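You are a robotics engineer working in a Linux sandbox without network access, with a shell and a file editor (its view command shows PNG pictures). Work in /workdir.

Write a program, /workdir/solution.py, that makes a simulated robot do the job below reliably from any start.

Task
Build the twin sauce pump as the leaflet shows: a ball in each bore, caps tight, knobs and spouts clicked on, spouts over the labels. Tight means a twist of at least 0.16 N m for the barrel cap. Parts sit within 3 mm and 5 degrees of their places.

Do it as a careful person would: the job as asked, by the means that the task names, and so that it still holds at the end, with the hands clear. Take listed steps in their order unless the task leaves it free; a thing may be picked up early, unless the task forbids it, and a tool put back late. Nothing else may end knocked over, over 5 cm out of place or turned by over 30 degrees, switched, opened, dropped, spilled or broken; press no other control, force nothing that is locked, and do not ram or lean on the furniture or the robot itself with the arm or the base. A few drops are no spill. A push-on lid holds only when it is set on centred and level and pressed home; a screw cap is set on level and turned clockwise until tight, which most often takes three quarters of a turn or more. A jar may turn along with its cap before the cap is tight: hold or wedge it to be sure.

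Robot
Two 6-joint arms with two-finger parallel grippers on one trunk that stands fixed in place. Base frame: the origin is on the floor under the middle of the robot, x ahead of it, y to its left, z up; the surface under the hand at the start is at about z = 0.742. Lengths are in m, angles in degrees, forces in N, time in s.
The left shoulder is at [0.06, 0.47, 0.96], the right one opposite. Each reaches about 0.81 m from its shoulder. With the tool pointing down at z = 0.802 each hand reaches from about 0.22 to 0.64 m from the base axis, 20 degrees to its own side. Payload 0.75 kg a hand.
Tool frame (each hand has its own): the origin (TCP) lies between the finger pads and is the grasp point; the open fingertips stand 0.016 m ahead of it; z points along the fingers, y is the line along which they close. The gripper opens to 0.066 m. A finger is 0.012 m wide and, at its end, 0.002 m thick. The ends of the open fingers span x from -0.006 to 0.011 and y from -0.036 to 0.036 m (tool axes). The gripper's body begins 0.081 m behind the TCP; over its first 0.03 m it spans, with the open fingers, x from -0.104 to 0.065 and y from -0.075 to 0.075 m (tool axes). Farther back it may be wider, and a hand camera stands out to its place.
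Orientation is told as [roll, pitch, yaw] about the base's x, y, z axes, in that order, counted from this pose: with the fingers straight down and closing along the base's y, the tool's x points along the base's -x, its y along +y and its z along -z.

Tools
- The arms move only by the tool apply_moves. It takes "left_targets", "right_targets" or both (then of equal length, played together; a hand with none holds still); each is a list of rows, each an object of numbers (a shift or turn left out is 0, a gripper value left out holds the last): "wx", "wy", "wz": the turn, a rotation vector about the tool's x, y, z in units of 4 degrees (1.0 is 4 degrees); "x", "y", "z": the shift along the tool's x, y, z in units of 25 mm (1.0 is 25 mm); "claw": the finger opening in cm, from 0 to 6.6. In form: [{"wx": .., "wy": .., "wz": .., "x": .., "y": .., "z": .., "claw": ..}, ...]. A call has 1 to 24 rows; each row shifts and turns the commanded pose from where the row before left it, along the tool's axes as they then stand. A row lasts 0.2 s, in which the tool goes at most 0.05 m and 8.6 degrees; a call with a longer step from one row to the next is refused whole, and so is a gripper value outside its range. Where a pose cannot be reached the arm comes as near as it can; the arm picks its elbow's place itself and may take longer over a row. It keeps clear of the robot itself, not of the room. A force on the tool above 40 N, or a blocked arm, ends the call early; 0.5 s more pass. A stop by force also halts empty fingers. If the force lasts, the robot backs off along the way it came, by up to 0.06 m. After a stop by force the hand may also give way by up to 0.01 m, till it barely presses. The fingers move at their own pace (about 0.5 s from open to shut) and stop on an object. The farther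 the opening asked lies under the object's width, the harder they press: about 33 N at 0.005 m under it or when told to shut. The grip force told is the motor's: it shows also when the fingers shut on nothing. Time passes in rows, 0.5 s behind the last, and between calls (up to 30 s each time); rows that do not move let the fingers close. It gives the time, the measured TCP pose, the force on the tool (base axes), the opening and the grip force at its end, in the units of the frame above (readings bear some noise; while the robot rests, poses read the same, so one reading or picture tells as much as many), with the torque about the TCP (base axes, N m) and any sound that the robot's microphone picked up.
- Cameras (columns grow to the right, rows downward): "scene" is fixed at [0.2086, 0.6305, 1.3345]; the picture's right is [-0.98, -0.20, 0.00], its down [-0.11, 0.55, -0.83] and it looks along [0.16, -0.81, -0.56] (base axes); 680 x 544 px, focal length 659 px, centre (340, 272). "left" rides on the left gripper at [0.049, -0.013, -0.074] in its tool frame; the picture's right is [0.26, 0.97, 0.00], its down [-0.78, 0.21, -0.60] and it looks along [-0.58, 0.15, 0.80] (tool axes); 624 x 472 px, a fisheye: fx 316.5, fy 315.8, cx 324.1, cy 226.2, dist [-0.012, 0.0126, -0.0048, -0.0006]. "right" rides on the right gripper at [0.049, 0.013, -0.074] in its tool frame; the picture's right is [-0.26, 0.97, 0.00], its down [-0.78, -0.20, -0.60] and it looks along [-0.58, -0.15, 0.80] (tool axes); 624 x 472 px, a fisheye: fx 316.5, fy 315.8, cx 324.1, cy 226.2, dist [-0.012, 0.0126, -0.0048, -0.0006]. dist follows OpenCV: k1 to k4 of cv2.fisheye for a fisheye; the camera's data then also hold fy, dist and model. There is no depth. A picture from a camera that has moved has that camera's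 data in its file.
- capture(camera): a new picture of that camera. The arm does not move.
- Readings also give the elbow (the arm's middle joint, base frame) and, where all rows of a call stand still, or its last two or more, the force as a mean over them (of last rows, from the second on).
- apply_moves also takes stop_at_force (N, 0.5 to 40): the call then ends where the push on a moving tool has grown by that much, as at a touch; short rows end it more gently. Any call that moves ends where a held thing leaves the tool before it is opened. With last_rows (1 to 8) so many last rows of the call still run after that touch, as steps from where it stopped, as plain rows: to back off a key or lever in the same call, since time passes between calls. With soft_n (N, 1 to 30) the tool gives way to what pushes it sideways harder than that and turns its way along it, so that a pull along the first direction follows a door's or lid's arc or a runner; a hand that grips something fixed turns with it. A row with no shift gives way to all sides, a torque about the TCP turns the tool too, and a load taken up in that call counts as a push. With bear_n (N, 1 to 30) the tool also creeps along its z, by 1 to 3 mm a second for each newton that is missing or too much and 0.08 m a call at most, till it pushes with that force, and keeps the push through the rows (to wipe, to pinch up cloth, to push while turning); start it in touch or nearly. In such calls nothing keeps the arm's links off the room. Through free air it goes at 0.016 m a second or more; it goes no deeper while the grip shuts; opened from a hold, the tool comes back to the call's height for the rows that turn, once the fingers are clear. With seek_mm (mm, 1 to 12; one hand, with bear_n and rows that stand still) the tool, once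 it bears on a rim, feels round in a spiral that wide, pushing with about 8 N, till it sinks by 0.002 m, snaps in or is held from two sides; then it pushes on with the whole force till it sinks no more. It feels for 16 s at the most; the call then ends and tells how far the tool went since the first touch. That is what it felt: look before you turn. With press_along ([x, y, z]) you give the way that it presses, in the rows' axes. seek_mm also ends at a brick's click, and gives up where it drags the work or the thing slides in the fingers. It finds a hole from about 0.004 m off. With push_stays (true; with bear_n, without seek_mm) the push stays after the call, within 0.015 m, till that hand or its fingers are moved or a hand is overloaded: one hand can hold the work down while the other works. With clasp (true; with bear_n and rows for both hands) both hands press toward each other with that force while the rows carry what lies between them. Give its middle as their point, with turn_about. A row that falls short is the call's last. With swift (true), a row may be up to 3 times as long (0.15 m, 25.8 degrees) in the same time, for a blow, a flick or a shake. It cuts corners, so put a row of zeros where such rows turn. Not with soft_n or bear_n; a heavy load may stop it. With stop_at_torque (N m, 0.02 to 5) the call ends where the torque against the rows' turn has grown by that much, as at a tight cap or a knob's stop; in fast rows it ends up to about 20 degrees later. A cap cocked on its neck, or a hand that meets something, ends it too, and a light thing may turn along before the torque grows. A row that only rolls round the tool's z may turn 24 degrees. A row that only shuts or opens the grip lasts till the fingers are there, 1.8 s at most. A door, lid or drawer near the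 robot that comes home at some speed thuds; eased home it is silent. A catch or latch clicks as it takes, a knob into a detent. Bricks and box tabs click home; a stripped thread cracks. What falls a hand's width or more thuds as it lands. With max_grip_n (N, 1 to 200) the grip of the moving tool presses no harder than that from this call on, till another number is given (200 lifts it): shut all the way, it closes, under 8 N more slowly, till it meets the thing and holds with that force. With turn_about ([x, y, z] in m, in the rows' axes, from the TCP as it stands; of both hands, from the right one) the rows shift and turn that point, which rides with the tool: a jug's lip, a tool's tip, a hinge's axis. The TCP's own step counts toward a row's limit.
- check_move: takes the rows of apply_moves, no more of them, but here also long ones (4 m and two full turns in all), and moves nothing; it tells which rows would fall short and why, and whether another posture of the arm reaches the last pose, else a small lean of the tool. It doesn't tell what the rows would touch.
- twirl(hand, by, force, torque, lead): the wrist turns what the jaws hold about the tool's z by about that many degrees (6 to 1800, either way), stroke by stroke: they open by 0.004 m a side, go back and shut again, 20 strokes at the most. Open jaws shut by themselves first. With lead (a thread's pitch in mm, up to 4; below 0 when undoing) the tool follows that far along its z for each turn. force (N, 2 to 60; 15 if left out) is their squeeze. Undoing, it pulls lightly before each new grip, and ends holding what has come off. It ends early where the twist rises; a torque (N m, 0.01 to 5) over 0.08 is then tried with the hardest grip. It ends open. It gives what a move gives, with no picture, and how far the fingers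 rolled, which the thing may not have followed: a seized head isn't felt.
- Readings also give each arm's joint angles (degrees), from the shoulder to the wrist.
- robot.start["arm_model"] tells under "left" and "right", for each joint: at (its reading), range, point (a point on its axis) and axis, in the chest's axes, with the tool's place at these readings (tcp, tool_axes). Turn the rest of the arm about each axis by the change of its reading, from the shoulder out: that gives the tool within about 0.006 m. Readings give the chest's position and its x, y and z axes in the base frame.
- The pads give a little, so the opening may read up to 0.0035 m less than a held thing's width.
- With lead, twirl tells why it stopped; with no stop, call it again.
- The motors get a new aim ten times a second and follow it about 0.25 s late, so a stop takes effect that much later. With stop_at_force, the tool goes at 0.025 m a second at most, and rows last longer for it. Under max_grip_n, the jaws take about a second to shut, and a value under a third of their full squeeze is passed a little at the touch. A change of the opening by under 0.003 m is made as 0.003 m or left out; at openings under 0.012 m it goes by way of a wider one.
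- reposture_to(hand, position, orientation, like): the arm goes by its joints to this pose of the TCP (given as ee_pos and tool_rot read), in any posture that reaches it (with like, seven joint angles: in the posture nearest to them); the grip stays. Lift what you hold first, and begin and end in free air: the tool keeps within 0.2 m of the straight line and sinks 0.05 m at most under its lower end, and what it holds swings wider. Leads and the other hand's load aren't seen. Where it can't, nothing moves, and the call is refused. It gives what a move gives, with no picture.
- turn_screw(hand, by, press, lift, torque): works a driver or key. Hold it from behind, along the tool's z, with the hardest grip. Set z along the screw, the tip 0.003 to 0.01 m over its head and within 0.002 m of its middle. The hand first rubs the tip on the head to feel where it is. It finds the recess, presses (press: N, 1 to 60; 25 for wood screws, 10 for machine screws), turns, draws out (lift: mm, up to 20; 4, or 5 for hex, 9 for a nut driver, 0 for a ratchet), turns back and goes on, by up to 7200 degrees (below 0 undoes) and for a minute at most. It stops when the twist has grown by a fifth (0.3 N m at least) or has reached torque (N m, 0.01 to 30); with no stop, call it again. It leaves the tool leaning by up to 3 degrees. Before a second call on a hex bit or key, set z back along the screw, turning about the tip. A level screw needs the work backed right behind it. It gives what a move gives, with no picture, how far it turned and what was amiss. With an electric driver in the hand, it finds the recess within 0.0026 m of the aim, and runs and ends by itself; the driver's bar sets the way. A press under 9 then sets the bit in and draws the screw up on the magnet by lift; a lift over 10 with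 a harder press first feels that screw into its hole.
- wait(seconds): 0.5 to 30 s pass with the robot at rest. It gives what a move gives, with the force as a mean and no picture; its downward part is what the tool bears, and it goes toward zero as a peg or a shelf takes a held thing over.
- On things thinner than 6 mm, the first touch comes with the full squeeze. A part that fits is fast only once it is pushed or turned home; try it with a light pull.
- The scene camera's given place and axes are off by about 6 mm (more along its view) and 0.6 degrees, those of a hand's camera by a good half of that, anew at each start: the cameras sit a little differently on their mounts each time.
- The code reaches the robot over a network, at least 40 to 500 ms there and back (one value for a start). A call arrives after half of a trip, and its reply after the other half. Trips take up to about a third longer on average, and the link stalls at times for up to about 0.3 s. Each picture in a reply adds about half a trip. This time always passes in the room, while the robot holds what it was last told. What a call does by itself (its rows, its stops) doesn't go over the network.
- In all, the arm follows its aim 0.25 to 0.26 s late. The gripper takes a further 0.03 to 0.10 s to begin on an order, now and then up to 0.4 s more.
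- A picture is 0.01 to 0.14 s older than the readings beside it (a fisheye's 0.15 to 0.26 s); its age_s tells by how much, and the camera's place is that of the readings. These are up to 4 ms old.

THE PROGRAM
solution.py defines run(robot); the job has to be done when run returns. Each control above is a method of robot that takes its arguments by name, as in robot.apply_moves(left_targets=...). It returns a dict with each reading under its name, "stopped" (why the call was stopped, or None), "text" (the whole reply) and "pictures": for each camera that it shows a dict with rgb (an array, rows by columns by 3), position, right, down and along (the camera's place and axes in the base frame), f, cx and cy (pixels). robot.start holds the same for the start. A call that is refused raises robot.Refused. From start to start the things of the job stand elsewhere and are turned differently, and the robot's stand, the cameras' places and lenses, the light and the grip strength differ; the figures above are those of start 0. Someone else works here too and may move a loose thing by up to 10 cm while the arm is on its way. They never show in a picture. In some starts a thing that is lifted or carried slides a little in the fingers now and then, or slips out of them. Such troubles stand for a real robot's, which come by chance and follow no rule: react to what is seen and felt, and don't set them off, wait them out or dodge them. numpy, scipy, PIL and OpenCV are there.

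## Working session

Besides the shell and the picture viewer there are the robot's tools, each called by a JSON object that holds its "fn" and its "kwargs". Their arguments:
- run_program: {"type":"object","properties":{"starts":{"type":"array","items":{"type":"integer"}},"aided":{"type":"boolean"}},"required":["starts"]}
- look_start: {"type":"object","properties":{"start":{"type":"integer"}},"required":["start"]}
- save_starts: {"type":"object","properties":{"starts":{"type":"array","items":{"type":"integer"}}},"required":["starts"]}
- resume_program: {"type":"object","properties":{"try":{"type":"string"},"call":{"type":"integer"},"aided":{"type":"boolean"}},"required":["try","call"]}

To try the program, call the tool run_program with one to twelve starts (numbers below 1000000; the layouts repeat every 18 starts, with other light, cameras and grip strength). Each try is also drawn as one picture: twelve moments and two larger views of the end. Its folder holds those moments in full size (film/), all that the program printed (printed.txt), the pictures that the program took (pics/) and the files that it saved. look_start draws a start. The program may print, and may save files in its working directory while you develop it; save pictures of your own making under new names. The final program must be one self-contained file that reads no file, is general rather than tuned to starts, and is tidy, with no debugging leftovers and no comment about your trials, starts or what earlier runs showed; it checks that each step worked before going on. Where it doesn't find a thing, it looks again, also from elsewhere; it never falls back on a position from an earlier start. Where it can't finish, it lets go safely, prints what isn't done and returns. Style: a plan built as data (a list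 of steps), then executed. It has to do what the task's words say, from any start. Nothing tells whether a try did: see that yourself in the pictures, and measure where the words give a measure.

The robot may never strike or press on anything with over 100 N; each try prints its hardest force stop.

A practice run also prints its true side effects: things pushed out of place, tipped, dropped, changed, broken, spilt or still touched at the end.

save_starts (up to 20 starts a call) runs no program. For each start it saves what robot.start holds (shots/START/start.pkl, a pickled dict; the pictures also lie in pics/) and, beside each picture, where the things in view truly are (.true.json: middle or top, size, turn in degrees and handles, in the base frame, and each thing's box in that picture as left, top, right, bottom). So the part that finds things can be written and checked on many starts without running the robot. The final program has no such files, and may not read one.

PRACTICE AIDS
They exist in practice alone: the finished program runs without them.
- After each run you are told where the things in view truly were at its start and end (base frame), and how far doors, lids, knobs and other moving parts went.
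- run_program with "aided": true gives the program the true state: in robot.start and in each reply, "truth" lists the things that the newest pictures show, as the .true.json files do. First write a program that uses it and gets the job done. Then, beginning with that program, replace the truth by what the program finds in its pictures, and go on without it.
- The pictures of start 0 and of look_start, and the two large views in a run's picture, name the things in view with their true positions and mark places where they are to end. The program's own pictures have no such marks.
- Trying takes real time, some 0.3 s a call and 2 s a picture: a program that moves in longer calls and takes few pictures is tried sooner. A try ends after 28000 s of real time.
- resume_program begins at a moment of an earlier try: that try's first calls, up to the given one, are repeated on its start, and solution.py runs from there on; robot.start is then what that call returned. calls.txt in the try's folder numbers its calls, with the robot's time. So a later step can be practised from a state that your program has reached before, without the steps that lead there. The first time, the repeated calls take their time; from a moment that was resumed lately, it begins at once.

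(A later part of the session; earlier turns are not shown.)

```bash
cd /workdir && cat src/d_z_search.py src/e_arm.py src/f_room.py
```

```text
# ---------------------------------------------------------------------------------------------
# Searching the table
# ---------------------------------------------------------------------------------------------

CELL = 2 * MM
GRID = np.stack(np.meshgrid(np.arange(-0.24, 0.33, CELL), np.arange(-0.35, 0.35, CELL), [0], indexing="ij"), -1)[:, :, 0]


def worth(view, points):
    """How well a view shows these points: the closer and steeper, the better."""
    distance = np.linalg.norm(view.eye - points, axis=-1)
    return view.shows(view.project(points)) * (view.eye[2] - points[..., 2]) ** 2 / distance ** 3


def best_views(views, place, span, count):
    """The views that show all of a thing best."""
    points = place + span * np.array([X, -X, Y, -Y, 0 * Z])
    merits = [worth(view, points).min() * ~PUMP.hides(points, view.eye, 0).any() for view in views]
    return [views[k] for k in np.argsort(merits)[::-1][:count] if merits[k] > 0] or views[-1:]


def plan_view(views, look, height):
    """A map of the table that tells how much the views agree on a look at this height."""
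    points = GRID + height * Z
    weights = [worth(view, points) for view in views]
    total = sum(weight * sample(view.looks[look], view.project(points)) for view, weight in zip(views, weights))
    return (total / (sum(weights) + 1e-9)).astype(np.float32)


def likely_places(kind, views, free, count):
    """The places within the free cells where something of the kind's look and size stands out."""
    evidence = plan_view(views, kind.look, min(0.7 * kind.height, 17 * MM))
    evidence -= np.maximum(np.median(evidence, 0, keepdims=True), np.median(evidence, 1, keepdims=True))
    evidence = np.maximum(evidence, 0) * free
    radius = int(kind.width / 2 / CELL) + 1
    distance = np.hypot(*np.mgrid[-radius - 4:radius + 5, -radius - 4:radius + 5])
    inner, outer = distance < radius, (distance > radius + 1) & (distance < radius + 4.5)
    merit = blurred(cv2.filter2D(evidence, -1, inner / inner.sum() - outer / outer.sum()), 1) * free
    peaks = (merit == cv2.dilate(merit, np.uint8(distance < radius + 3))) & (merit > 0.02)
    return GRID[peaks][np.argsort(-merit[peaks])[:count]]


def likeness(kind, frame, shifts, view):
    """How much the picture looks like the part at the pose, for each of the shifts; nan where it is hidden."""
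    eye = placed(inverse(frame), view.eye)
    middle = placed(frame, kind.shape.middle)
    offsets = (view.project(middle + shifts) - view.project(middle))[:, None]
    on, beside = (view.project(placed(frame, points)) + offsets for points in kind.shape.patches(eye))
    seen = view.shows(on)
    inside = (sample(view.looks[kind.look], on) * seen).sum(1) / (seen.sum(1) + 1e-9)
    open_beside = view.shows(beside)
    outside = (sample(view.looks[kind.look], beside) * open_beside).sum(1) / (open_beside.sum(1) + 1e-9)
    if kind.look == "shiny":
        merit = inside - outside
    else:
        points, tangents = kind.shape.outline(eye)
        pixels = view.project(placed(frame, points))
        u, v = unit(view.project(placed(frame, points + 1e-4 * tangents)) - pixels).T
        edges = (sample(view.grain, pixels + offsets) * np.c_[v ** 2 - u ** 2, -2 * u * v]).sum(2).mean(1)
        merit = np.sqrt(np.maximum(edges, 0) * np.maximum(inside - 0.6 * outside, 0))
    return np.where(seen.mean(1) > 0.7, merit, np.nan)


def locate(kind, guesses, views, reach, spacing):
    """The pose that looks most like the part, within a level reach of one of the guesses, and its likeness."""
    ticks = np.arange(-round(reach / spacing), round(reach / spacing) + 1) * spacing
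    shifts = np.stack(np.meshgrid(ticks, ticks, [0]), -1).reshape(-1, 3)
    best = (0.0, guesses[0])
    for guess in guesses:
        merits = np.array([likeness(kind, guess, shifts, view) for view in views])
        merit = np.nansum(merits, 0) / np.maximum(np.isfinite(merits).sum(0), 0.7 * len(views))
        if merit.max() > best[0]:
            best = (merit.max(), pose(shifts[merit.argmax()]) @ guess)
    return best


def find_leaflet(views):
    """The least and the greatest y of the leaflet, by the step in brightness along its foot."""
    ys = np.arange(-0.33, 0.33, CELL)
    rows = [np.stack([np.full_like(ys, x), ys, np.full_like(ys, z)], 1)
            for x, z in ((LEAFLET_FOOT + 7 * MM, 6 * MM), (LEAFLET_FOOT + 10 * MM, 11 * MM))]
    points = np.stack(rows)
    weights = [worth(view, points) for view in views]
    total = sum(weight * sample(view.smooth, view.project(points)).mean(2) for view, weight in zip(views, weights))
    grey = (total / (sum(weights) + 1e-9)).mean(0)
    rise = np.convolve(grey, [1] * 6 + [-1] * 6, "same")
    span = round(LEAFLET_WIDTH / CELL)
    first = 6 + np.argmax((rise[:-span] - rise[span:])[6:-6])
    return ys[first] - CELL / 2, ys[first + span] - CELL / 2

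# ---------------------------------------------------------------------------------------------
# The arms
# ---------------------------------------------------------------------------------------------

# Joints: waist, shoulder, elbow, forearm roll, wrist pitch, wrist roll.
DEAD_BAND = np.array([0.12, 0.72, 0.3, 0.06, 0.08, 0.08]) * DEG     # how far a moving joint trails
JOG = np.array([0, 0, 0, 0, 0, 1.6]) * DEG                           # makes the motors take up a small step
STIFFNESS = np.array([43, 265, 227, 10.4, 37, 10.4])                 # N m per radian
LOWEST_JOINTS = np.array([-150, -60, 22, -110, 15, -165]) * DEG
HIGHEST_JOINTS = np.array([150, 77.5, 155, 110, 120, 165]) * DEG
LONGEST_REACH = 0.59                                                 # from the shoulder to the wrist
# How far the joint zeros, the arm's stand, the camera's mount and the fingers are likely off.
ERROR_SPREAD = np.r_[np.array([15, 0.3, 0.4, 4, 3, 5]) * DEG, spread_of((500, 500, 10), (0.5, 0.5, 0.01)),
                     spread_of(4, 0.4), np.array([1, 1, 0.5]) * MM]
NO_ERRORS = np.r_[np.zeros(8), -TABLE_HEIGHT, np.zeros(12)]


class Arm:
    """One arm. 'Read' poses are those of the motors; all others are true poses in the station frame."""

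    def __init__(self, robot, name):
        self.robot, self.name, self.side = robot, name, 1 if name == "left" else -1
        start = robot.start
        model = start["arm_model"][name]
        shoulder, elbow, wrist = (np.array(model["point"][k]) for k in (1, 3, 5))
        self.shoulder = shoulder + start["chest position"]
        self.lengths = [np.linalg.norm(a - b) for a, b in ((shoulder, elbow), (elbow, wrist), (wrist, model["tcp"]))]
        self.errors = NO_ERRORS.copy()
        self.sightings, self.fingers = [], None
        self.note(start)
        self.aim = self.read            # the pose that the motors were last told
        self.wish = self.joints         # the joint angles that were meant by it
        self.bias, self.lead, self.push = np.zeros((3, 6))      # added to them against sag and friction, and to press
        self.load = None                # the pose of the held part in the tool frame
        self.snapped = False
        self.first_picture = picture = start["pictures"][name]
        axes = Rotation.from_matrix(np.stack([picture[k] for k in ("right", "down", "along")], 1)).as_matrix()
        self.nominal_mount = inverse(self.read) @ pose(picture["position"], axes)

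    # Kinematics

    def links(self, joints):
        """The frames of the six joints and of the tool, by the motors."""
        frames, frame = [], pose(self.shoulder)
        for value, axis, length in zip(joints, (Z, Y, Y, Z, Y, Z), (0, *self.lengths[:2], 0, 0, self.lengths[2])):
            frame = frame @ spun(value * axis)
            frames.append(frame)
            frame = frame @ pose(length * Z)
        return frames + [frame]

    def solve(self, frame):
        """The joint angles of a read pose."""
        upper, fore, hand = self.lengths
        wrist = frame[:3, 3] - hand * frame[:3, 2] - self.shoulder
        waist = np.arctan2(wrist[1], wrist[0])
        elbow = np.arccos(np.clip((wrist @ wrist - upper ** 2 - fore ** 2) / (2 * upper * fore), -1, 1))
        shoulder = angle(Z, wrist) - np.arctan2(fore * np.sin(elbow), upper + fore * np.cos(elbow))
        rest = (turn(waist * Z) @ turn((shoulder + elbow) * Y)).T @ frame[:3, :3]
        return np.array([waist, shoulder, elbow, np.arctan2(rest[1, 2], rest[0, 2]),
                         np.arccos(np.clip(rest[2, 2], -1, 1)), np.arctan2(rest[2, 1], -rest[2, 0])])

    def tool_at(self, joints, errors=None):
        errors = self.errors if errors is None else errors
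        return nudge(errors[6:12]) @ self.links(joints + errors[:6])[-1] @ pose(errors[18:])

    def mount(self, errors=None):
        return nudge((self.errors if errors is None else errors)[12:18]) @ self.nominal_mount

    def joints_for(self, tool):
        return wrapped(self.solve(inverse(nudge(self.errors[6:12])) @ tool @ pose(-self.errors[18:])) - self.errors[:6])

    def slack(self, tool):
        """How far the joints stay from their limits at this pose; below 0 it is out of reach."""
        joints = self.joints_for(tool)
        return min((joints - LOWEST_JOINTS).min(), (HIGHEST_JOINTS - joints).min())

    def jacobian(self, point):
        """How a point of the hand shifts and turns with each joint."""
        frames = nudge(self.errors[6:12]) @ self.links(self.joints + self.errors[:6])
        axes = np.array([frame[:3, k] for frame, k in zip(frames, (2, 1, 1, 2, 1, 2))])
        arms = point - frames[:6, :3, 3]
        return np.vstack([np.cross(axes, arms).T, axes.T])

    @property
    def tool(self):
        return self.tool_at(self.joints)

    @property
    def base(self):
        return placed(nudge(self.errors[6:12]), self.shoulder)

    def heading(self, place):
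        """The direction from the shoulder to a place."""
        return np.arctan2(place[1] - self.base[1], place[0] - self.base[0])

    def calibrate(self):
        """Fits the arm's errors to its sightings of the pump and of its own fingers."""
        def whiten(fit, floor):
            return np.linalg.cholesky(np.linalg.inv(np.linalg.inv(fit.firmness) + np.diag(floor ** 2))).T

        weights = [whiten(fit, spread_of(0.25, 0.05)) for _, _, fit in self.sightings]
        finger_weight = whiten(self.fingers, spread_of(0.15, 0.1))

        def misfit(errors):
            rows = [(errors - NO_ERRORS) / ERROR_SPREAD, finger_weight @ between(self.fingers.pose, nudge(-errors[12:18]))]
            for (joints, camera, fit), weight in zip(self.sightings, weights):
                seen = camera @ inverse(self.tool_at(joints, errors) @ self.mount(errors))
                rows.append(weight @ between(fit.pose, seen))
            return np.concatenate(rows)

        result = least_squares(misfit, self.errors, x_scale=ERROR_SPREAD / 10, loss="soft_l1")
        self.errors = result.x
        return np.linalg.norm(result.fun[len(NO_ERRORS) + 6:].reshape(-1, 6), axis=1)

    # Talking to the robot

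    def note(self, reply):
        axes = Rotation.from_euler("xyz", reply[self.name + "_tool_rot"], degrees=True).as_matrix()
        self.read = pose(reply[self.name + "_ee_pos"], axes @ np.diag([-1, 1, -1]))
        self.joints = self.solve(self.read)
        self.opening = reply[self.name + "_grip_width"]
        self.reply = reply

    def send(self, path, opening=None, rest=2, **options):
        """Commands a path of joint angles."""
        rows, frame = [], self.aim
        for joints in path:
            goal = self.links(joints)[-1]
            step = between(frame, goal)
            count = int(max(np.linalg.norm(step[:3]) / 0.045, np.linalg.norm(step[3:]) / (8.2 * DEG))) + 1
            for left in range(count, 0, -1):
                step = between(frame, goal) / left
                rows.append(dict(zip(("x", "y", "z", "wx", "wy", "wz"), np.r_[step[:3] / 0.025, step[3:] / (4 * DEG)].tolist())))
                frame = frame @ nudge(step)
        rows += [{"x": 0.0} for _ in range(rest)]
        if opening is not None:
            rows[0]["claw"] = float(np.clip(opening, 0, WIDEST) * 100)
        for first in range(0, len(rows), 24):
            reply = self.robot.apply_moves(**{self.name + "_targets": rows[first:first + 24]}, **options)
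            self.note(reply)
            self.snapped |= "snap" in str(reply.get("heard"))
            if reply["stopped"] or "out of reach" in reply["text"]:
                self.aim, self.wish = self.read, self.joints
                self.bias, self.lead, self.push = np.zeros((3, 6))
                raise Trouble(f"the {self.name} arm was stopped: {reply['stopped'] or 'out of reach'}")
        self.aim = frame

    def look(self):
        picture = self.robot.capture(camera=self.name)["pictures"][self.name]
        return View(picture, self.tool, self.mount(), self.opening, self.joints)

    # Moving

    def follow(self, path, **options):
        """Goes through these joint angles, leading each joint by its dead band."""
        commands = []
        for joints in path:
            self.lead = np.clip(self.lead + 6 * (joints - self.wish), -DEAD_BAND, DEAD_BAND)
            self.wish = joints
            commands.append(joints + self.bias + self.lead + self.push)
        self.send(commands, **options)

    def travel(self, path, **options):
        """A move through free air: what the joints fall short by is made up for in the next one."""
        self.follow(path, **options)
        self.bias = self.bias + 0.7 * (self.wish - self.joints)

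    def swing(self, start, end):
        """Joint angles, one set a row, that lead from one set to another with the wrist on a straight line."""
        wrists = [self.links(joints)[4][:3, 3] for joints in (start, end)]
        count = int(max(np.linalg.norm(wrists[1] - wrists[0]) / 0.03, np.abs(end - start).max() / (6 * DEG))) + 1
        path = []
        for share in np.linspace(0, 1, count + 1)[1:]:
            wrist = wrists[0] + share * (wrists[1] - wrists[0])
            path.append(np.r_[self.solve(pose(wrist + self.lengths[2] * Z))[:3], (start + share * (end - start))[3:]])
        return path

    def lifted(self, joints, level):
        """The joint angles with the wrist raised to a level, and drawn in as far as that needs."""
        tool = self.tool_at(joints)
        wrist = tool[:3, 3] - self.lengths[2] * tool[:3, 2] - self.base
        height = max(wrist[2], level - self.base[2])
        scale = min(1, np.sqrt(max(LONGEST_REACH ** 2 - height ** 2, 0.01)) / np.hypot(*wrist[:2]))
        shifted = pose(np.r_[wrist[:2] * scale, height] - wrist) @ tool
        return np.clip(self.joints_for(shifted), LOWEST_JOINTS, HIGHEST_JOINTS)

    def facing(self, target, distance, heading, lean, roll=0.0):
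        """The tool pose from which the camera sees a target just beyond the fingertips."""
        eye = self.mount()[:3, 3]
        sight = unit(np.array([0, 0, 0.1]) - eye)
        tool = pointing(target, heading, lean, roll)
        return tool @ pose(-eye - distance * sight)

    def line(self, goal, pace):
        """Joint angles, one set a row, that lead straight to a pose."""
        start = self.tool_at(self.wish)
        step = between(start, goal)
        count = int(max(np.linalg.norm(step[:3]) / pace, np.linalg.norm(step[3:]) / (5 * DEG))) + 1
        return [self.joints_for(start @ nudge(step * k / count)) for k in range(1, count + 1)]

    def glide(self, goal, pace=8 * MM):
        self.follow(self.line(goal, pace), rest=1)

    def height(self, point):
        return placed(self.tool, point)[2]

    def rise(self, point, level):
        """Lifts a point of the hand straight up to a level, or as far as the arm reaches."""
        for _ in range(2):
            start, missing = self.tool_at(self.wish), level - self.height(point)
            lifts = [lift for lift in np.arange(missing, 4 * MM, -5 * MM) if self.slack(raised(start, lift)) > -5 * DEG]
            if lifts:
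                self.glide(raised(start, lifts[0]))

    def lower(self, goal, point, pace=5 * MM, patience=7 * MM):
        """Goes down over a pose till a point of the hand truly is at its height there.

        Tells whether it got there. It gives up where the hand falls behind by more than its patience.
        """
        level = placed(goal, point)[2]
        above, owed = placed(self.tool_at(self.wish), point)[2] - level, 0
        while self.height(point) > level + 0.8 * MM:
            before = self.height(point)
            step = min(pace, before - level + 0.3 * MM, (before - level) / 2 + 2 * MM)
            above -= step
            self.glide(raised(goal, above))
            owed = max(0, owed + step - 2 * (before - self.height(point)))
            if owed > patience:
                self.glide(raised(goal, above + owed))
                return False
        return True

    def approach(self, goal, point, tolerance=0.55 * MM):
        """Comes down to a pose through free air, and brings a point of the hand closely to its place there."""
        self.glide(raised(goal, placed(self.tool_at(self.wish), point)[2] - placed(goal, point)[2]))
        if not self.lower(goal, point, 15 * MM, 16 * MM):
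            raise Trouble(f"something is in the {self.name} hand's way")
        self.trim(point, tolerance)

    def trim(self, point, tolerance):
        """Takes out what a point of the hand is off sideways, by the wrist, which has little friction."""
        weights = np.r_[1, 1, 0, [0.02] * 3]
        for _ in range(5):
            goal, here = self.tool_at(self.wish), placed(self.tool, point)
            miss = np.r_[placed(goal, point) - here, Rotation.from_matrix(goal[:3, :3] @ self.tool[:3, :3].T).as_rotvec()]
            if np.hypot(*miss[:2]) < tolerance:
                return
            self.bias[3:] += 0.8 * np.linalg.lstsq(self.jacobian(here)[:, 3:] * weights[:, None], miss * weights, rcond=None)[0]
            self.lead[1:3] *= 0.5
            self.follow([self.wish + JOG, self.wish], rest=2)

    def bear(self, point, force):
        """From now on, presses a point of the hand down on what it rests on with this force (N)."""
        meant = self.tool_at(self.wish)
        self.wish = self.joints_for(raised(meant, self.height(point) - placed(meant, point)[2]))
        self.push = self.jacobian(placed(self.tool, point))[:3].T @ (-force * Z) / STIFFNESS
        self.lead = DEAD_BAND * np.tanh(2 * self.push / DEAD_BAND)
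        start, end = self.solve(self.aim), self.wish + self.bias + self.lead + self.push
        self.send([start + share * (end - start) for share in (1 / 3, 2 / 3, 1)])

    def twist(self):
        """How far the hand lags behind a clockwise turn about the vertical."""
        return Rotation.from_matrix(self.tool[:3, :3] @ self.tool_at(self.wish)[:3, :3].T).as_rotvec()[2]

    def jaws(self, opening, force=200):
        self.send([], opening=opening, rest=4, max_grip_n=force)

# ---------------------------------------------------------------------------------------------
# Keeping clear of things
# ---------------------------------------------------------------------------------------------

def box_skin(x0, x1, y0, y1, z0, z1):
    """Points on the faces of a box that is given in mm."""
    ticks = [np.linspace(a, b, int((b - a) / 11) + 2) for a, b in ((x0, x1), (y0, y1), (z0, z1))]
    points = np.stack(np.meshgrid(*ticks), -1).reshape(-1, 3)
    return points[((points == [x0, y0, z0]) | (points == [x1, y1, z1])).any(1)] * MM


def finger_skin():
    tip, shank = np.array(FINGER_TIP), np.array(FINGER_SHANK)
    levels = [tip + share * (shank - tip) for share in np.linspace(0, 1, 9)] + [np.array(FINGER_ROOT[:4])]
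    return np.vstack([level[::2] + share * (level[1::2] - level[::2]) for level in levels for share in np.linspace(0, 1, 5)])


# The fingers' rail, the camera, the motor, the housing opposite the camera, and the wrist.
HAND_SKIN = np.vstack([box_skin(-19, 19, -75, 75, -96, -71), box_skin(19, 63, -22, 22, -92, -72),
                       box_skin(-42, 20, -25, 25, -131, -84), box_skin(-105, -42, -25, 25, -135, -91),
                       box_skin(-30, 30, -30, 30, -185, -131), box_skin(-38, 38, -38, 38, -235, -185)])
FINGER_SKIN = finger_skin()


def fingers_at(tool, opening):
    return placed(tool, np.vstack([finger(FINGER_SKIN, opening, side) for side in (-1, 1)]))


class Room:
    """What the hands must keep clear of: the table, the leaflet, posts and blocks."""

    def __init__(self, posts=(), blocks=(), leaflet=None):
        self.posts = np.array(posts).reshape(-1, 4)         # x, y, radius, top
        self.blocks = np.array(blocks).reshape(-1, 5)       # x, y, half length, half width, top
        self.leaflet = leaflet                              # the least and the greatest y that it covers

    def gaps(self, points):
        """For each point, about its distance from the nearest thing that stands on the table."""
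        x, y, z = points.T[:, :, None]
        posts = self.posts[self.posts[:, 3] > z.min() - 0.04].T
        blocks = self.blocks.T
        sideways = np.hstack([np.hypot(x - posts[0], y - posts[1]) - posts[2],
                              np.maximum(np.abs(x - blocks[0]) - blocks[2], np.abs(y - blocks[1]) - blocks[3])])
        gaps = np.maximum(sideways, z - np.r_[posts[3], blocks[4]]).min(1, initial=1)
        if self.leaflet is None:
            return gaps
        before = (LEAFLET_FOOT - x) * np.cos(LEAFLET_LEAN) + z * np.sin(LEAFLET_LEAN)
        return np.minimum(gaps, np.max([before, self.leaflet[0] - y, y - self.leaflet[1], z - LEAFLET_TOP], axis=0)[:, 0])

    def clearance(self, tool, opening):
        """The room left round the hand; its body counts as a little larger than it is."""
        body = placed(tool, HAND_SKIN)
        return min(min(self.gaps(body).min(), body[:, 2].min()) - 4 * MM, self.gaps(fingers_at(tool, opening)).min())

    def route(self, arm, goal, load=None):
        """A path of joint angles to the goal; the load is given as points in the tool frame."""
        def room_at(tool):
            carried = placed(tool, PAD[None] if load is None else load)
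            return min(self.clearance(tool, arm.opening), self.gaps(carried).min(), carried[:, 2].min() - 22 * MM)

        def wanted(tool):
            return min(26 * MM, *(room - 3 * MM + 0.25 * np.linalg.norm(tool[:3, 3] - place) for room, place in ends))

        start, end = arm.wish, arm.joints_for(goal)
        ends = [(room_at(tool), tool[:3, 3]) for tool in (arm.tool_at(start), goal)]
        best = (-np.inf, None)
        for level in (0, *np.arange(0.28, 0.56, 0.03)):
            stops = [start, arm.lifted(start, level), arm.lifted(end, level), end] if level else [start, end]
            path = [joints for a, b in zip(stops, stops[1:]) if np.abs(a - b).max() > 1e-3 for joints in arm.swing(a, b)]
            tools = [arm.tool_at(joints) for joints in path + [(a + b) / 2 for a, b in zip([start] + path, path)]]
            spare = min((room_at(tool) - wanted(tool) for tool in tools), default=0)
            if spare >= 0:
                return path or [end]
            best = max(best, (spare, path), key=lambda pair: pair[0])
        if best[0] < -15 * MM:
            raise Trouble(f"the {arm.name} arm has no free way")
        return best[1]
```

```bash
cd /workdir && cat src/g_grips.py src/h_station.py
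```

```text
# ---------------------------------------------------------------------------------------------
# Choosing how to hold a part and where to put it down on the way
# ---------------------------------------------------------------------------------------------

HEADINGS = np.arange(0, 360, 15) * DEG
SUMS = np.add.outer(range(len(HEADINGS)), range(len(HEADINGS))) % len(HEADINGS)
LEANS = np.array([0, 10, -10, 18, -18, 26, -26, 33, -33, 40, -40, 46, 52]) * DEG
OVER = 36 * MM              # the pads look at a part from this far above its top
RELAY_COST = 4              # what it counts to put a part down and take it anew
TIPPING_TILT = 54 * DEG     # from here a loosely held part can be rolled onto its foot


@dataclass(eq=False)
class Part:
    kind: Kind
    pose: np.ndarray
    built: bool = False

    @property
    def place(self):
        return placed(self.pose, self.kind.grip * Z)

    @property
    def middle(self):
        return placed(self.pose, self.kind.shape.middle)

    @property
    def tilt(self):
        return angle(self.pose[:3, 2], Z)

    @property
    def lying(self):
        return self.tilt > 25 * DEG

    @property
    def top(self):
        return placed(self.pose, self.kind.shape.skin)[:, 2].max()


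@dataclass
class Move:
    """A way for an arm to take a part and to bring it to a pose."""
    cost: float
    arm: Arm = None
    taking: np.ndarray = None       # the tool's poses
    setting: np.ndarray = None


def cheapest(moves):
    return min(moves, key=lambda move: move.cost, default=Move(np.inf))


def gape(kind, beside=6 * MM):
    return min(kind.width + 2 * beside * (0.7 if kind is BALL else 1), WIDEST)


def strain(lean, cant=0.0):
    """What it counts to lean the hand along its heading, and to cant it sideways."""
    return (lean / (24 * DEG)) ** 2 + (cant / (12 * DEG)) ** 2


def effort(arm, room, kind, tool, rise):
    """How awkward it is to hold a part at a tool pose and to rise from there; inf if it is impossible."""
    joints = arm.joints_for(tool)
    slack = min(arm.slack(tool), arm.slack(raised(tool, rise)))
    if slack < 0 or fingers_at(tool, gape(kind))[:, 2].min() < -1 * MM:
        return np.inf
    clearance = min(room.clearance(tool, gape(kind)), room.clearance(raised(tool, rise), gape(kind, 15 * MM)) - 2 * MM)
    if clearance < -6 * MM:
        return np.inf
    shortfalls = (12 - clearance / MM) / 6, (3 - clearance / MM) / 1.5, (12 - slack / DEG) / 12, (52 - joints[2] / DEG) / 16
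    return np.square(np.maximum(shortfalls, 0)).sum() + np.abs(joints[[3, 5]]) @ [0.3, 0.1]


class Site:
    """A place to take a part from or to bring it to. Its frame lies where the pads hold the part."""

    def __init__(self, room, kind, frame, rise, part=None):
        self.room, self.kind, self.frame, self.rise, self.part = room, kind, frame, rise, part
        cants = [0, 11, -11] if kind is BALL else [0, 14, -14, 20, -20, 26, -26] if part and part.lying else [0]
        self.slants = sorted(((lean, cant * DEG) for lean in LEANS for cant in cants), key=lambda slant: strain(*slant))
        self.known = {}

    @classmethod
    def of(cls, room, part, rise=0):
        axis = part.pose[:3, 2]
        axes = turn(np.arctan2(-axis[1], -axis[0]) * Z) if part.lying else part.pose[:3, :3]
        return cls(room, part.kind, pose(part.place, axes), max(rise, part.top + OVER - part.place[2]), part)

    @classmethod
    def finest(cls, room, part, arms):
        """The site of a loose part. Where a round one is hard to get at, the headings in between are tried too."""
        site = cls.of(room, part)
        if part.kind is SPOUT or part.lying or site.easiest(arms).cost < RELAY_COST:
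            return site
        others = [cls.of(room, replace(part, pose=part.pose @ spun(share * HEADINGS[1] * Z))) for share in (1 / 3, 2 / 3)]
        return min([site] + others, key=lambda site: site.easiest(arms).cost)

    def tool(self, index, lean, cant=0.0):
        slanted = spun(HEADINGS[index % len(HEADINGS)] * Z) @ spun(cant * X) @ pointing(np.zeros(3), 0, lean)
        return self.frame @ slanted @ pose(-HOLD)

    def misfit(self, tool):
        """0 where the jaws meet the part squarely on its round sides and pass it freely on their way down."""
        if self.part is None or (self.kind is not SPOUT and not self.part.lying):
            return 0
        if abs(tool[:3, 1] @ self.part.pose[:3, 2]) > np.sin(6.5 * DEG):
            return np.inf
        swept = np.vstack([fingers_at(raised(tool, lift), gape(self.kind, 5.5 * MM)) for lift in np.arange(0, 40, 5) * MM])
        gap = self.kind.shape.gap(placed(inverse(self.part.pose), swept))
        return max(3 - gap / (1.5 * MM), 0) ** 2 if gap > 1 * MM else np.inf

    def efforts(self, arm, lean, cant=0.0):
        """The effort of a grip with this slant, for each heading."""
        if (arm, lean, cant) not in self.known:
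            tools = [self.tool(k, lean, cant) for k in range(len(HEADINGS))]
            efforts = [effort(arm, self.room, self.kind, tool, self.rise) for tool in tools]
            self.known[arm, lean, cant] = np.array([cost + self.misfit(tool) if cost < np.inf else cost
                                                    for tool, cost in zip(tools, efforts)])
        return self.known[arm, lean, cant]

    def easiest(self, arms):
        """The easiest grip."""
        best = Move(np.inf)
        for slant in self.slants:
            for arm in arms:
                if strain(*slant) < best.cost:
                    efforts = self.efforts(arm, *slant)
                    best = cheapest([best, Move(strain(*slant) + efforts.min(), arm, self.tool(efforts.argmin(), *slant))])
        return best


def carries(arms, start, end, turns=range(len(HEADINGS)), bound=np.inf):
    """The easiest way from one site to another for each turn about the vertical, as far as it matters."""
    moves = [Move(np.inf)] * len(HEADINGS)
    for slant in start.slants:
        for arm in arms:
            limit = min(bound, RELAY_COST / 4 + min(moves[k].cost for k in turns)) - strain(*slant)
            if limit <= 0 or start.efforts(arm, *slant).min() >= limit:
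                continue
            costs = strain(*slant) + start.efforts(arm, *slant)[:, None] + end.efforts(arm, *slant)[SUMS]
            for k in turns:
                first = costs[:, k].argmin()
                if costs[first, k] < moves[k].cost:
                    moves[k] = Move(costs[first, k], arm, start.tool(first, *slant), end.tool(first + k, *slant))
    return moves


def direct(arms, start, end):
    """The easiest way from one site to another in one grip. A ball may be turned over on the way."""
    if start.kind is BALL:
        grips = [(start.easiest([arm]), end.easiest([arm])) for arm in arms]
        return cheapest(replace(first, cost=first.cost + last.cost, setting=last.taking) for first, last in grips)
    return cheapest(carries(arms, start, end, [0]) if start.kind is SPOUT else carries(arms, start, end))


def relay(arms, start, spots, onward):
    """The first leg of the easiest way by one of the spots; onward gives a spot's cost for each turn."""
    best = Move(np.inf)
    for spot in spots:
        moves = carries(arms, start, spot, bound=best.cost - RELAY_COST)
        if cheapest(moves).cost < np.inf:
            best = cheapest([best] + [replace(move, cost=move.cost + RELAY_COST + rest) for move, rest in zip(moves, onward(spot))])
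    return best


def onward_to(arms, end):
    def costs(spot):
        moves = carries(arms, spot, end)
        return [moves[-k].cost if end.kind is SPOUT else cheapest(moves).cost for k in range(len(HEADINGS))]
    return costs


def righting(arms, start, spots, onward):
    """The easiest way to take a lying part and to put it down tipped up far enough. Its turn there is chance."""
    tilt = start.part.tilt
    change, moves = min(tilt, max(tilt - TIPPING_TILT, 60 * DEG)), {spot: Move(np.inf) for spot in spots}
    for first, sign in ((0, 1), (len(HEADINGS) // 2, -1)):
        for lean in LEANS[np.abs(LEANS - sign * change / 2) < 16 * DEG]:
            other = lean - sign * change
            for arm in arms:
                taking = start.efforts(arm, lean)[first] + ((lean + other) / (20 * DEG)) ** 2
                for spot in spots:
                    if taking < moves[spot].cost:
                        costs = taking + spot.efforts(arm, other)
                        move = Move(costs.min(), arm, start.tool(first, lean), spot.tool(costs.argmin(), other))
                        moves[spot] = cheapest([moves[spot], move])
    best = Move(np.inf)
    for spot in sorted(spots, key=lambda spot: moves[spot].cost):
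        if moves[spot].cost < best.cost:
            best = cheapest([best, replace(moves[spot], cost=moves[spot].cost + np.minimum(onward(spot), 8).mean())])
    return best


def onward_to_righting(arms):
    return lambda spot: np.min([spot.efforts(arm, 40 * DEG) for arm in arms], axis=0) + 3


def longest_stroke(arms, site):
    """The arm, the lean and the headings (as indices, clockwise) with which a cap is best turned."""
    best = (np.inf, None, 0, [])
    for lean in LEANS:
        for arm in arms:
            if strain(lean) >= best[0]:
                continue
            efforts = site.efforts(arm, lean)
            joints = [arm.joints_for(site.tool(k, lean)) for k in range(len(HEADINGS))]
            for first in np.flatnonzero(efforts < np.inf):
                stroke = [first]
                while len(stroke) < 22:
                    here, following = stroke[-1], (stroke[-1] - 1) % len(HEADINGS)
                    if efforts[following] == np.inf or np.abs(joints[following] - joints[here]).max() > 40 * DEG:
                        break
                    stroke.append(following)
                    cost = strain(lean) + efforts[stroke].max() + 16 / (len(stroke) - 1)
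                    if cost < best[0]:
                        best = (cost, arm, lean, list(stroke))
    return best[1:]



# ---------------------------------------------------------------------------------------------
# The station as the robot knows it
# ---------------------------------------------------------------------------------------------

HOLDER_X, HOLDER_Y, STAND_TOP, HOLDER_TOP = 120 * MM, 245 * MM, 12 * MM, 33 * MM
HOLDERS = [(HOLDER_X, side * HOLDER_Y, 19 * MM, HOLDER_TOP) for side in (-1, 1)]
# The two stands, and the next station's cups and leaflet.
FIXED_BLOCKS = [(0.122, 0.195, 0.023, 0.073, STAND_TOP), (0.122, -0.195, 0.023, 0.073, STAND_TOP),
                (0, -0.6, 0.155, 0.258, 0.08), (0.4, -0.7, 0.213, 0.3, LEAFLET_TOP)]
ON_TABLE = (GRID[..., 0] > -0.215) & (np.abs(GRID[..., 1]) < 0.322)
SPOTS = np.array([(x, y, 0) for x in np.arange(-0.15, 0.07, 0.015) for y in np.arange(-0.255, 0.26, 0.015)])
TRUNK_FRONT, TRUNK_TOP = 0.123, -0.128      # the edge of the robot's own platform, from a shoulder
# Poses of the left hand (the right one mirrors them). Lookouts: x, y in the base frame, heading,
# lean. Pump views: heading from the line of the arm, lean, roll, distance. Survey: x, y on the mat.
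LOOKOUTS = [(0.30, 0.13, -10, 10), (0.36, 0.10, -35, 18), (0.28, 0.04, 0, 25), (0.38, 0.22, -50, 15)]
PUMP_VIEWS = [(0, 20, 0, 0.28), (25, 25, 0, 0.26), (55, 30, 0, 0.26), (30, 20, -60, 0.24), (0, 15, -80, 0.24),
              (0, 45, 0, 0.30), (-35, 30, 0, 0.24), (-10, 20, 70, 0.24), (0, 5, 0, 0.22)]
SURVEY = [(-0.14, 0.08), (-0.14, 0.24), (0.02, 0.26), (0.17, 0.25), (0.17, 0.08)]


class Station:
    """The two arms, the parts and the free room between them."""

    def __init__(self, robot):
        self.arms = [Arm(robot, name) for name in ("left", "right")]
        self.pump = pose()
        self.parts = [Part(PLUNGER, pose((x, y, STAND_TOP))) for x, y, _, _ in HOLDERS]
        self.leaflet = (-0.3, 0.3)
        self.working = None

    def room(self, *without, planned=()):
        """The room as it is but for some parts, and with some that are yet to be built in."""
        parts = [part for part in [*self.parts, *planned] if part not in without]
        posts = HOLDERS + PUMP.posts(self.pump) + [post for part in parts for post in part.kind.shape.posts(part.pose)]
        plate = (*self.pump[:2, 3], 0.056, 0.09, 0.006)
        shoulder = max((arm.base for arm in self.arms if arm.sightings), key=lambda base: base[0])
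        trunk = (shoulder[0] - 0.2, 0, 0.2 + TRUNK_FRONT, 1, shoulder[2] + TRUNK_TOP)
        return Room(posts, FIXED_BLOCKS + [plate, trunk], self.leaflet)

    def spots(self, room, kind, height, count=12):
        """Free places on the mat where a part may be put down, spread as widely as they go."""
        gaps = room.gaps(SPOTS) - (62 * MM if kind is SPOUT else kind.width / 2 + 24 * MM)
        free = SPOTS[gaps >= min(0, np.sort(gaps)[-4])]
        chosen = [free[np.linalg.norm(free - [-0.1, 0, 0], axis=1).argmin()]]
        while len(chosen) < min(count, len(free)):
            chosen.append(free[np.linalg.norm(free[:, None] - chosen, axis=2).min(1).argmax()])
        return [Site(room, kind, pose(place + height * Z), kind.height + OVER - height) for place in chosen]

    # Moving about

    def park(self, arm):
        rest = pointing(arm.base * [1, 1, 0] + [0.21, -arm.side * 0.05, 0.28], 0)
        if len(arm.sightings):
            arm.travel(self.room().route(arm, rest))
        else:
            arm.travel(arm.swing(arm.joints, arm.joints_for(rest)))

    def go(self, arm, goal, held=None):
        """Moves a hand through free air, with the other one out of its way."""
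        if self.working not in (None, arm):
            self.park(self.working)
        self.working = arm
        load = placed(arm.load, held.kind.shape.skin) if held else None
        arm.travel(self.room(held).route(arm, goal, load), rest=3)

    def vantage(self, arm, target, distance, heading, lean=0.0, roll=0.0):
        """A free pose that looks at the target, leaning as little more as needed; or None."""
        room = self.room()
        for more in np.arange(0, 45, 5) * DEG:
            goal = arm.facing(target, distance, heading, lean + more, roll)
            if arm.slack(goal) > 2 * DEG and room.clearance(goal, arm.opening) > 0.02 and placed(goal, PAD)[2] > 0.04:
                return goal
        return None

    def peer(self, target, distance, lean=0.0):
        """A picture of the target by the arm that gets there best, or None."""
        for arm in sorted(self.arms, key=lambda arm: np.linalg.norm(arm.base - target) - 0.1 * (arm is self.working)):
            for heading in (arm.heading(target), 0):
                goal = self.vantage(arm, target, distance, heading, lean)
                if goal is not None:
                    self.go(arm, goal)
                    return arm.look()
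        return None

    # Calibrating

    def sight_pump(self, arm, view, guess, spread):
        view.locate(arm.tool_at(view.joints), arm.mount())
        fit = fit_shape(PUMP, guess, [view], spread, (10, 8, 6, 4, 3, 2, 2))
        if fit.match < 0.72 or fit.count < 280:
            return False
        arm.sightings.append((view.joints, view.camera, fit))
        arm.calibrate()
        return True

    def find_pump(self, arm):
        """Finds the hand's fingers and then the pump, from lookouts high above the table."""
        views = []
        for x, y, heading, lean in LOOKOUTS:
            goal = pointing([x, arm.side * y, 0.27], arm.side * heading * DEG, lean * DEG)
            arm.travel(arm.swing(arm.joints, arm.joints_for(goal)), rest=3)
            views.append(arm.look())
            if len(views) < 2:
                continue
            arm.fingers = fit_fingers([arm.first_picture] + [view.picture for view in views], arm.nominal_mount)
            arm.errors[12:18] = between(arm.fingers.pose, pose())
            found = []
            for view in views:
                view.locate(view.tool, arm.mount())
                found.append((*find_labels(view, np.array([0.4, 0, 0.005]), 0.22, np.arange(-14, 15, 2) * DEG), view))
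            for merit, guess, view in sorted(found, key=lambda entry: -entry[0]):
                if arm.fingers.match > 0.6 and merit > 0.2 and self.sight_pump(arm, view, guess, spread_of(20, 6)):
                    return
        raise Trouble(f"the {arm.name} camera does not find the pump")

    def calibrate(self, arm):
        """Looks at the pump from many sides, and then over the arm's half of the mat."""
        self.find_pump(arm)
        self.working, views = arm, []
        middle = 30 * MM * Z
        wishes = [(middle, distance, arm.heading(middle) + arm.side * heading * DEG, lean * DEG, arm.side * roll * DEG)
                  for heading, lean, roll, distance in PUMP_VIEWS]
        wishes += [(np.array([x, arm.side * y, 0]), 0.33, -arm.side * 10 * DEG) for x, y in SURVEY]
        for wish in wishes:
            goal = self.vantage(arm, *wish)
            if goal is None:
                continue
            self.go(arm, goal)
            views.append(arm.look())
            guess = pose()
            if len(arm.sightings) < 4:
                merit, found = find_labels(views[-1], np.array([-0.047, 0, 0.005]), 0.05, np.arange(-8, 9, 2) * DEG)
                guess = found if merit > 0.3 else guess
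            self.sight_pump(arm, views[-1], guess, spread_of(12, 4))
        if len(arm.sightings) < 5:
            raise Trouble(f"the {arm.name} camera does not see the pump well enough")
        for view in views:
            view.locate(arm.tool_at(view.joints), arm.mount())
        self.park(arm)
        self.working = None
        return views

    # Keeping track of things

    def search(self, kinds, views):
        """The likeliest parts of these kinds on the free table (a kind for each part), with their likeness."""
        room = self.room()
        free = ON_TABLE & (room.gaps(GRID.reshape(-1, 3)).reshape(ON_TABLE.shape) > 4 * MM)
        candidates = []
        for kind in dict.fromkeys(kinds):
            count, reach, spacing = (4, 21 * MM, 3 * MM) if kind is SPOUT else (7, 0.4 * kind.width + 3 * MM, 1.5 * MM)
            for place in likely_places(kind, views, free, len(kinds) + 4):
                seen_in = best_views(views, place + kind.shape.middle[2] * Z, 0.7 * kind.shape.span, count)
                merit, frame = locate(kind, [pose(place) @ rest for rest in kind.rests], seen_in, reach, spacing)
                candidates.append((merit, Part(kind, frame)))
        wanted, found = list(kinds), []
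        for merit, part in sorted(candidates, key=lambda candidate: -candidate[0]):
            apart = all(np.hypot(*(part.middle - other.middle)[:2]) > (part.kind.width + other.kind.width) / 2 for _, other in found)
            if part.kind in wanted and apart and room.gaps(part.middle[None] * [1, 1, 0]) > min(0.4 * part.kind.width, 8 * MM):
                wanted.remove(part.kind)
                found.append((merit, part))
        return found

    def survey(self, kinds):
        """Calibrates the arms, and finds the leaflet and the loose parts."""
        self.park(self.arms[1])
        views = [view for arm in self.arms for view in self.calibrate(arm)]
        self.leaflet = find_leaflet(views)
        for looks in (("red", "yellow"), ("dark", "light"), ("shiny",)):
            self.parts += [part for _, part in self.search([kind for kind in kinds if kind.look in looks], views)]

    def seek(self, kind, near):
        """Looks for a part that is not where it was thought to be: near that place, then all over the table."""
        views, found = [], []
        close = [near * [1, 1, 0] + shift for shift in 0.07 * np.array([X, Y, -X, -Y])]
        halves = [[np.array([x, side * y, 0]) for x, y in SURVEY] for side in sorted((1, -1), key=lambda side: -side * near[1])]
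        for targets, distance in ((close, 0.24), (halves[0], 0.3), (halves[1], 0.3)):
            for arm in self.arms:
                arm.jaws(WIDEST)
            views += [view for view in (self.peer(target, distance) for target in targets) if view]
            found = self.search([kind], views) if views else []
            if found and found[0][0] > 0.55:
                break
        if not found or found[0][0] < 0.33:
            raise Trouble(f"a {kind.name} is not to be found")
        self.parts.append(found[0][1])
        return found[0][1]

    def others(self, part):
        return [(other.kind.shape, other.pose) for other in self.parts if other is not part]

    def sight(self, part, view):
        """Measures a loose part in a close picture; tells whether it is there."""
        kind, guesses = part.kind, [part.pose]
        if kind is BALL:
            merit, frame = locate(kind, guesses, [view], 14 * MM, 0.5 * MM)
            part.pose = frame
            return merit > 0.5
        if kind is SPOUT:
            guesses += [pose(part.middle * [1, 1, 0]) @ rest for rest in kind.rests]
        if kind is not PLUNGER:
            reach, spacing = (24 * MM, 2 * MM) if kind is SPOUT else (14 * MM, 1 * MM)
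            located = sorted((locate(kind, [guess], [view], reach, spacing) for guess in guesses), key=lambda entry: -entry[0])
            guesses = [frame for merit, frame in located[:4] if merit > 0.25]
        spread = spread_of((2, 2, 1), (5, 5, 8 if kind is SPOUT else 0.01))
        fits = [fit_shape(kind.shape, guess, [view], spread_about(guess, pose(placed(guess, kind.shape.middle)), spread),
                          (8, 6, 4, 3, 2, 2), self.others(part)) for guess in guesses]
        fit = max(fits, key=lambda fit: fit.match, default=None)
        if fit is None or fit.match < (0.3 if kind is PLUNGER else 0.5):
            return False
        part.pose = fit.pose
        if part.tilt < 4 * DEG:
            upright = levelled(part.pose, kind.shape.middle)
            spread = spread_of((2, 2, 0.5), (0.1, 0.1, 3 if kind is SPOUT else 0.01))
            part.pose = fit_shape(kind.shape, upright, [view], spread, (3, 2, 2), self.others(part)).pose
        return True

    def track_pump(self, view):
        """Follows the pump, which stands loose on the mat."""
        others, spread = self.others(None), spread_of((3, 3, 0.3), (0.1, 0.1, 2))
        fit = fit_shape(PUMP, self.pump, [view], spread, (6, 4, 3, 2, 2), others)
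        if fit.count < 150:
            return
        if fit.match < 0.5:
            _, guess = find_labels(view, self.pump[:3, 3], 0.18, np.arange(-30, 31, 2) * DEG)
            fit = fit_shape(PUMP, self.pump if guess is None else guess, [view], spread_of(8, 3), (10, 8, 6, 4, 3, 2, 2), others)
            if fit.match < 0.5:
                return
        moved = levelled(fit.pose)
        moved[2, 3] = 0
        for part in self.parts:
            if part.built:
                part.pose = moved @ inverse(self.pump) @ part.pose
        self.pump = moved
```

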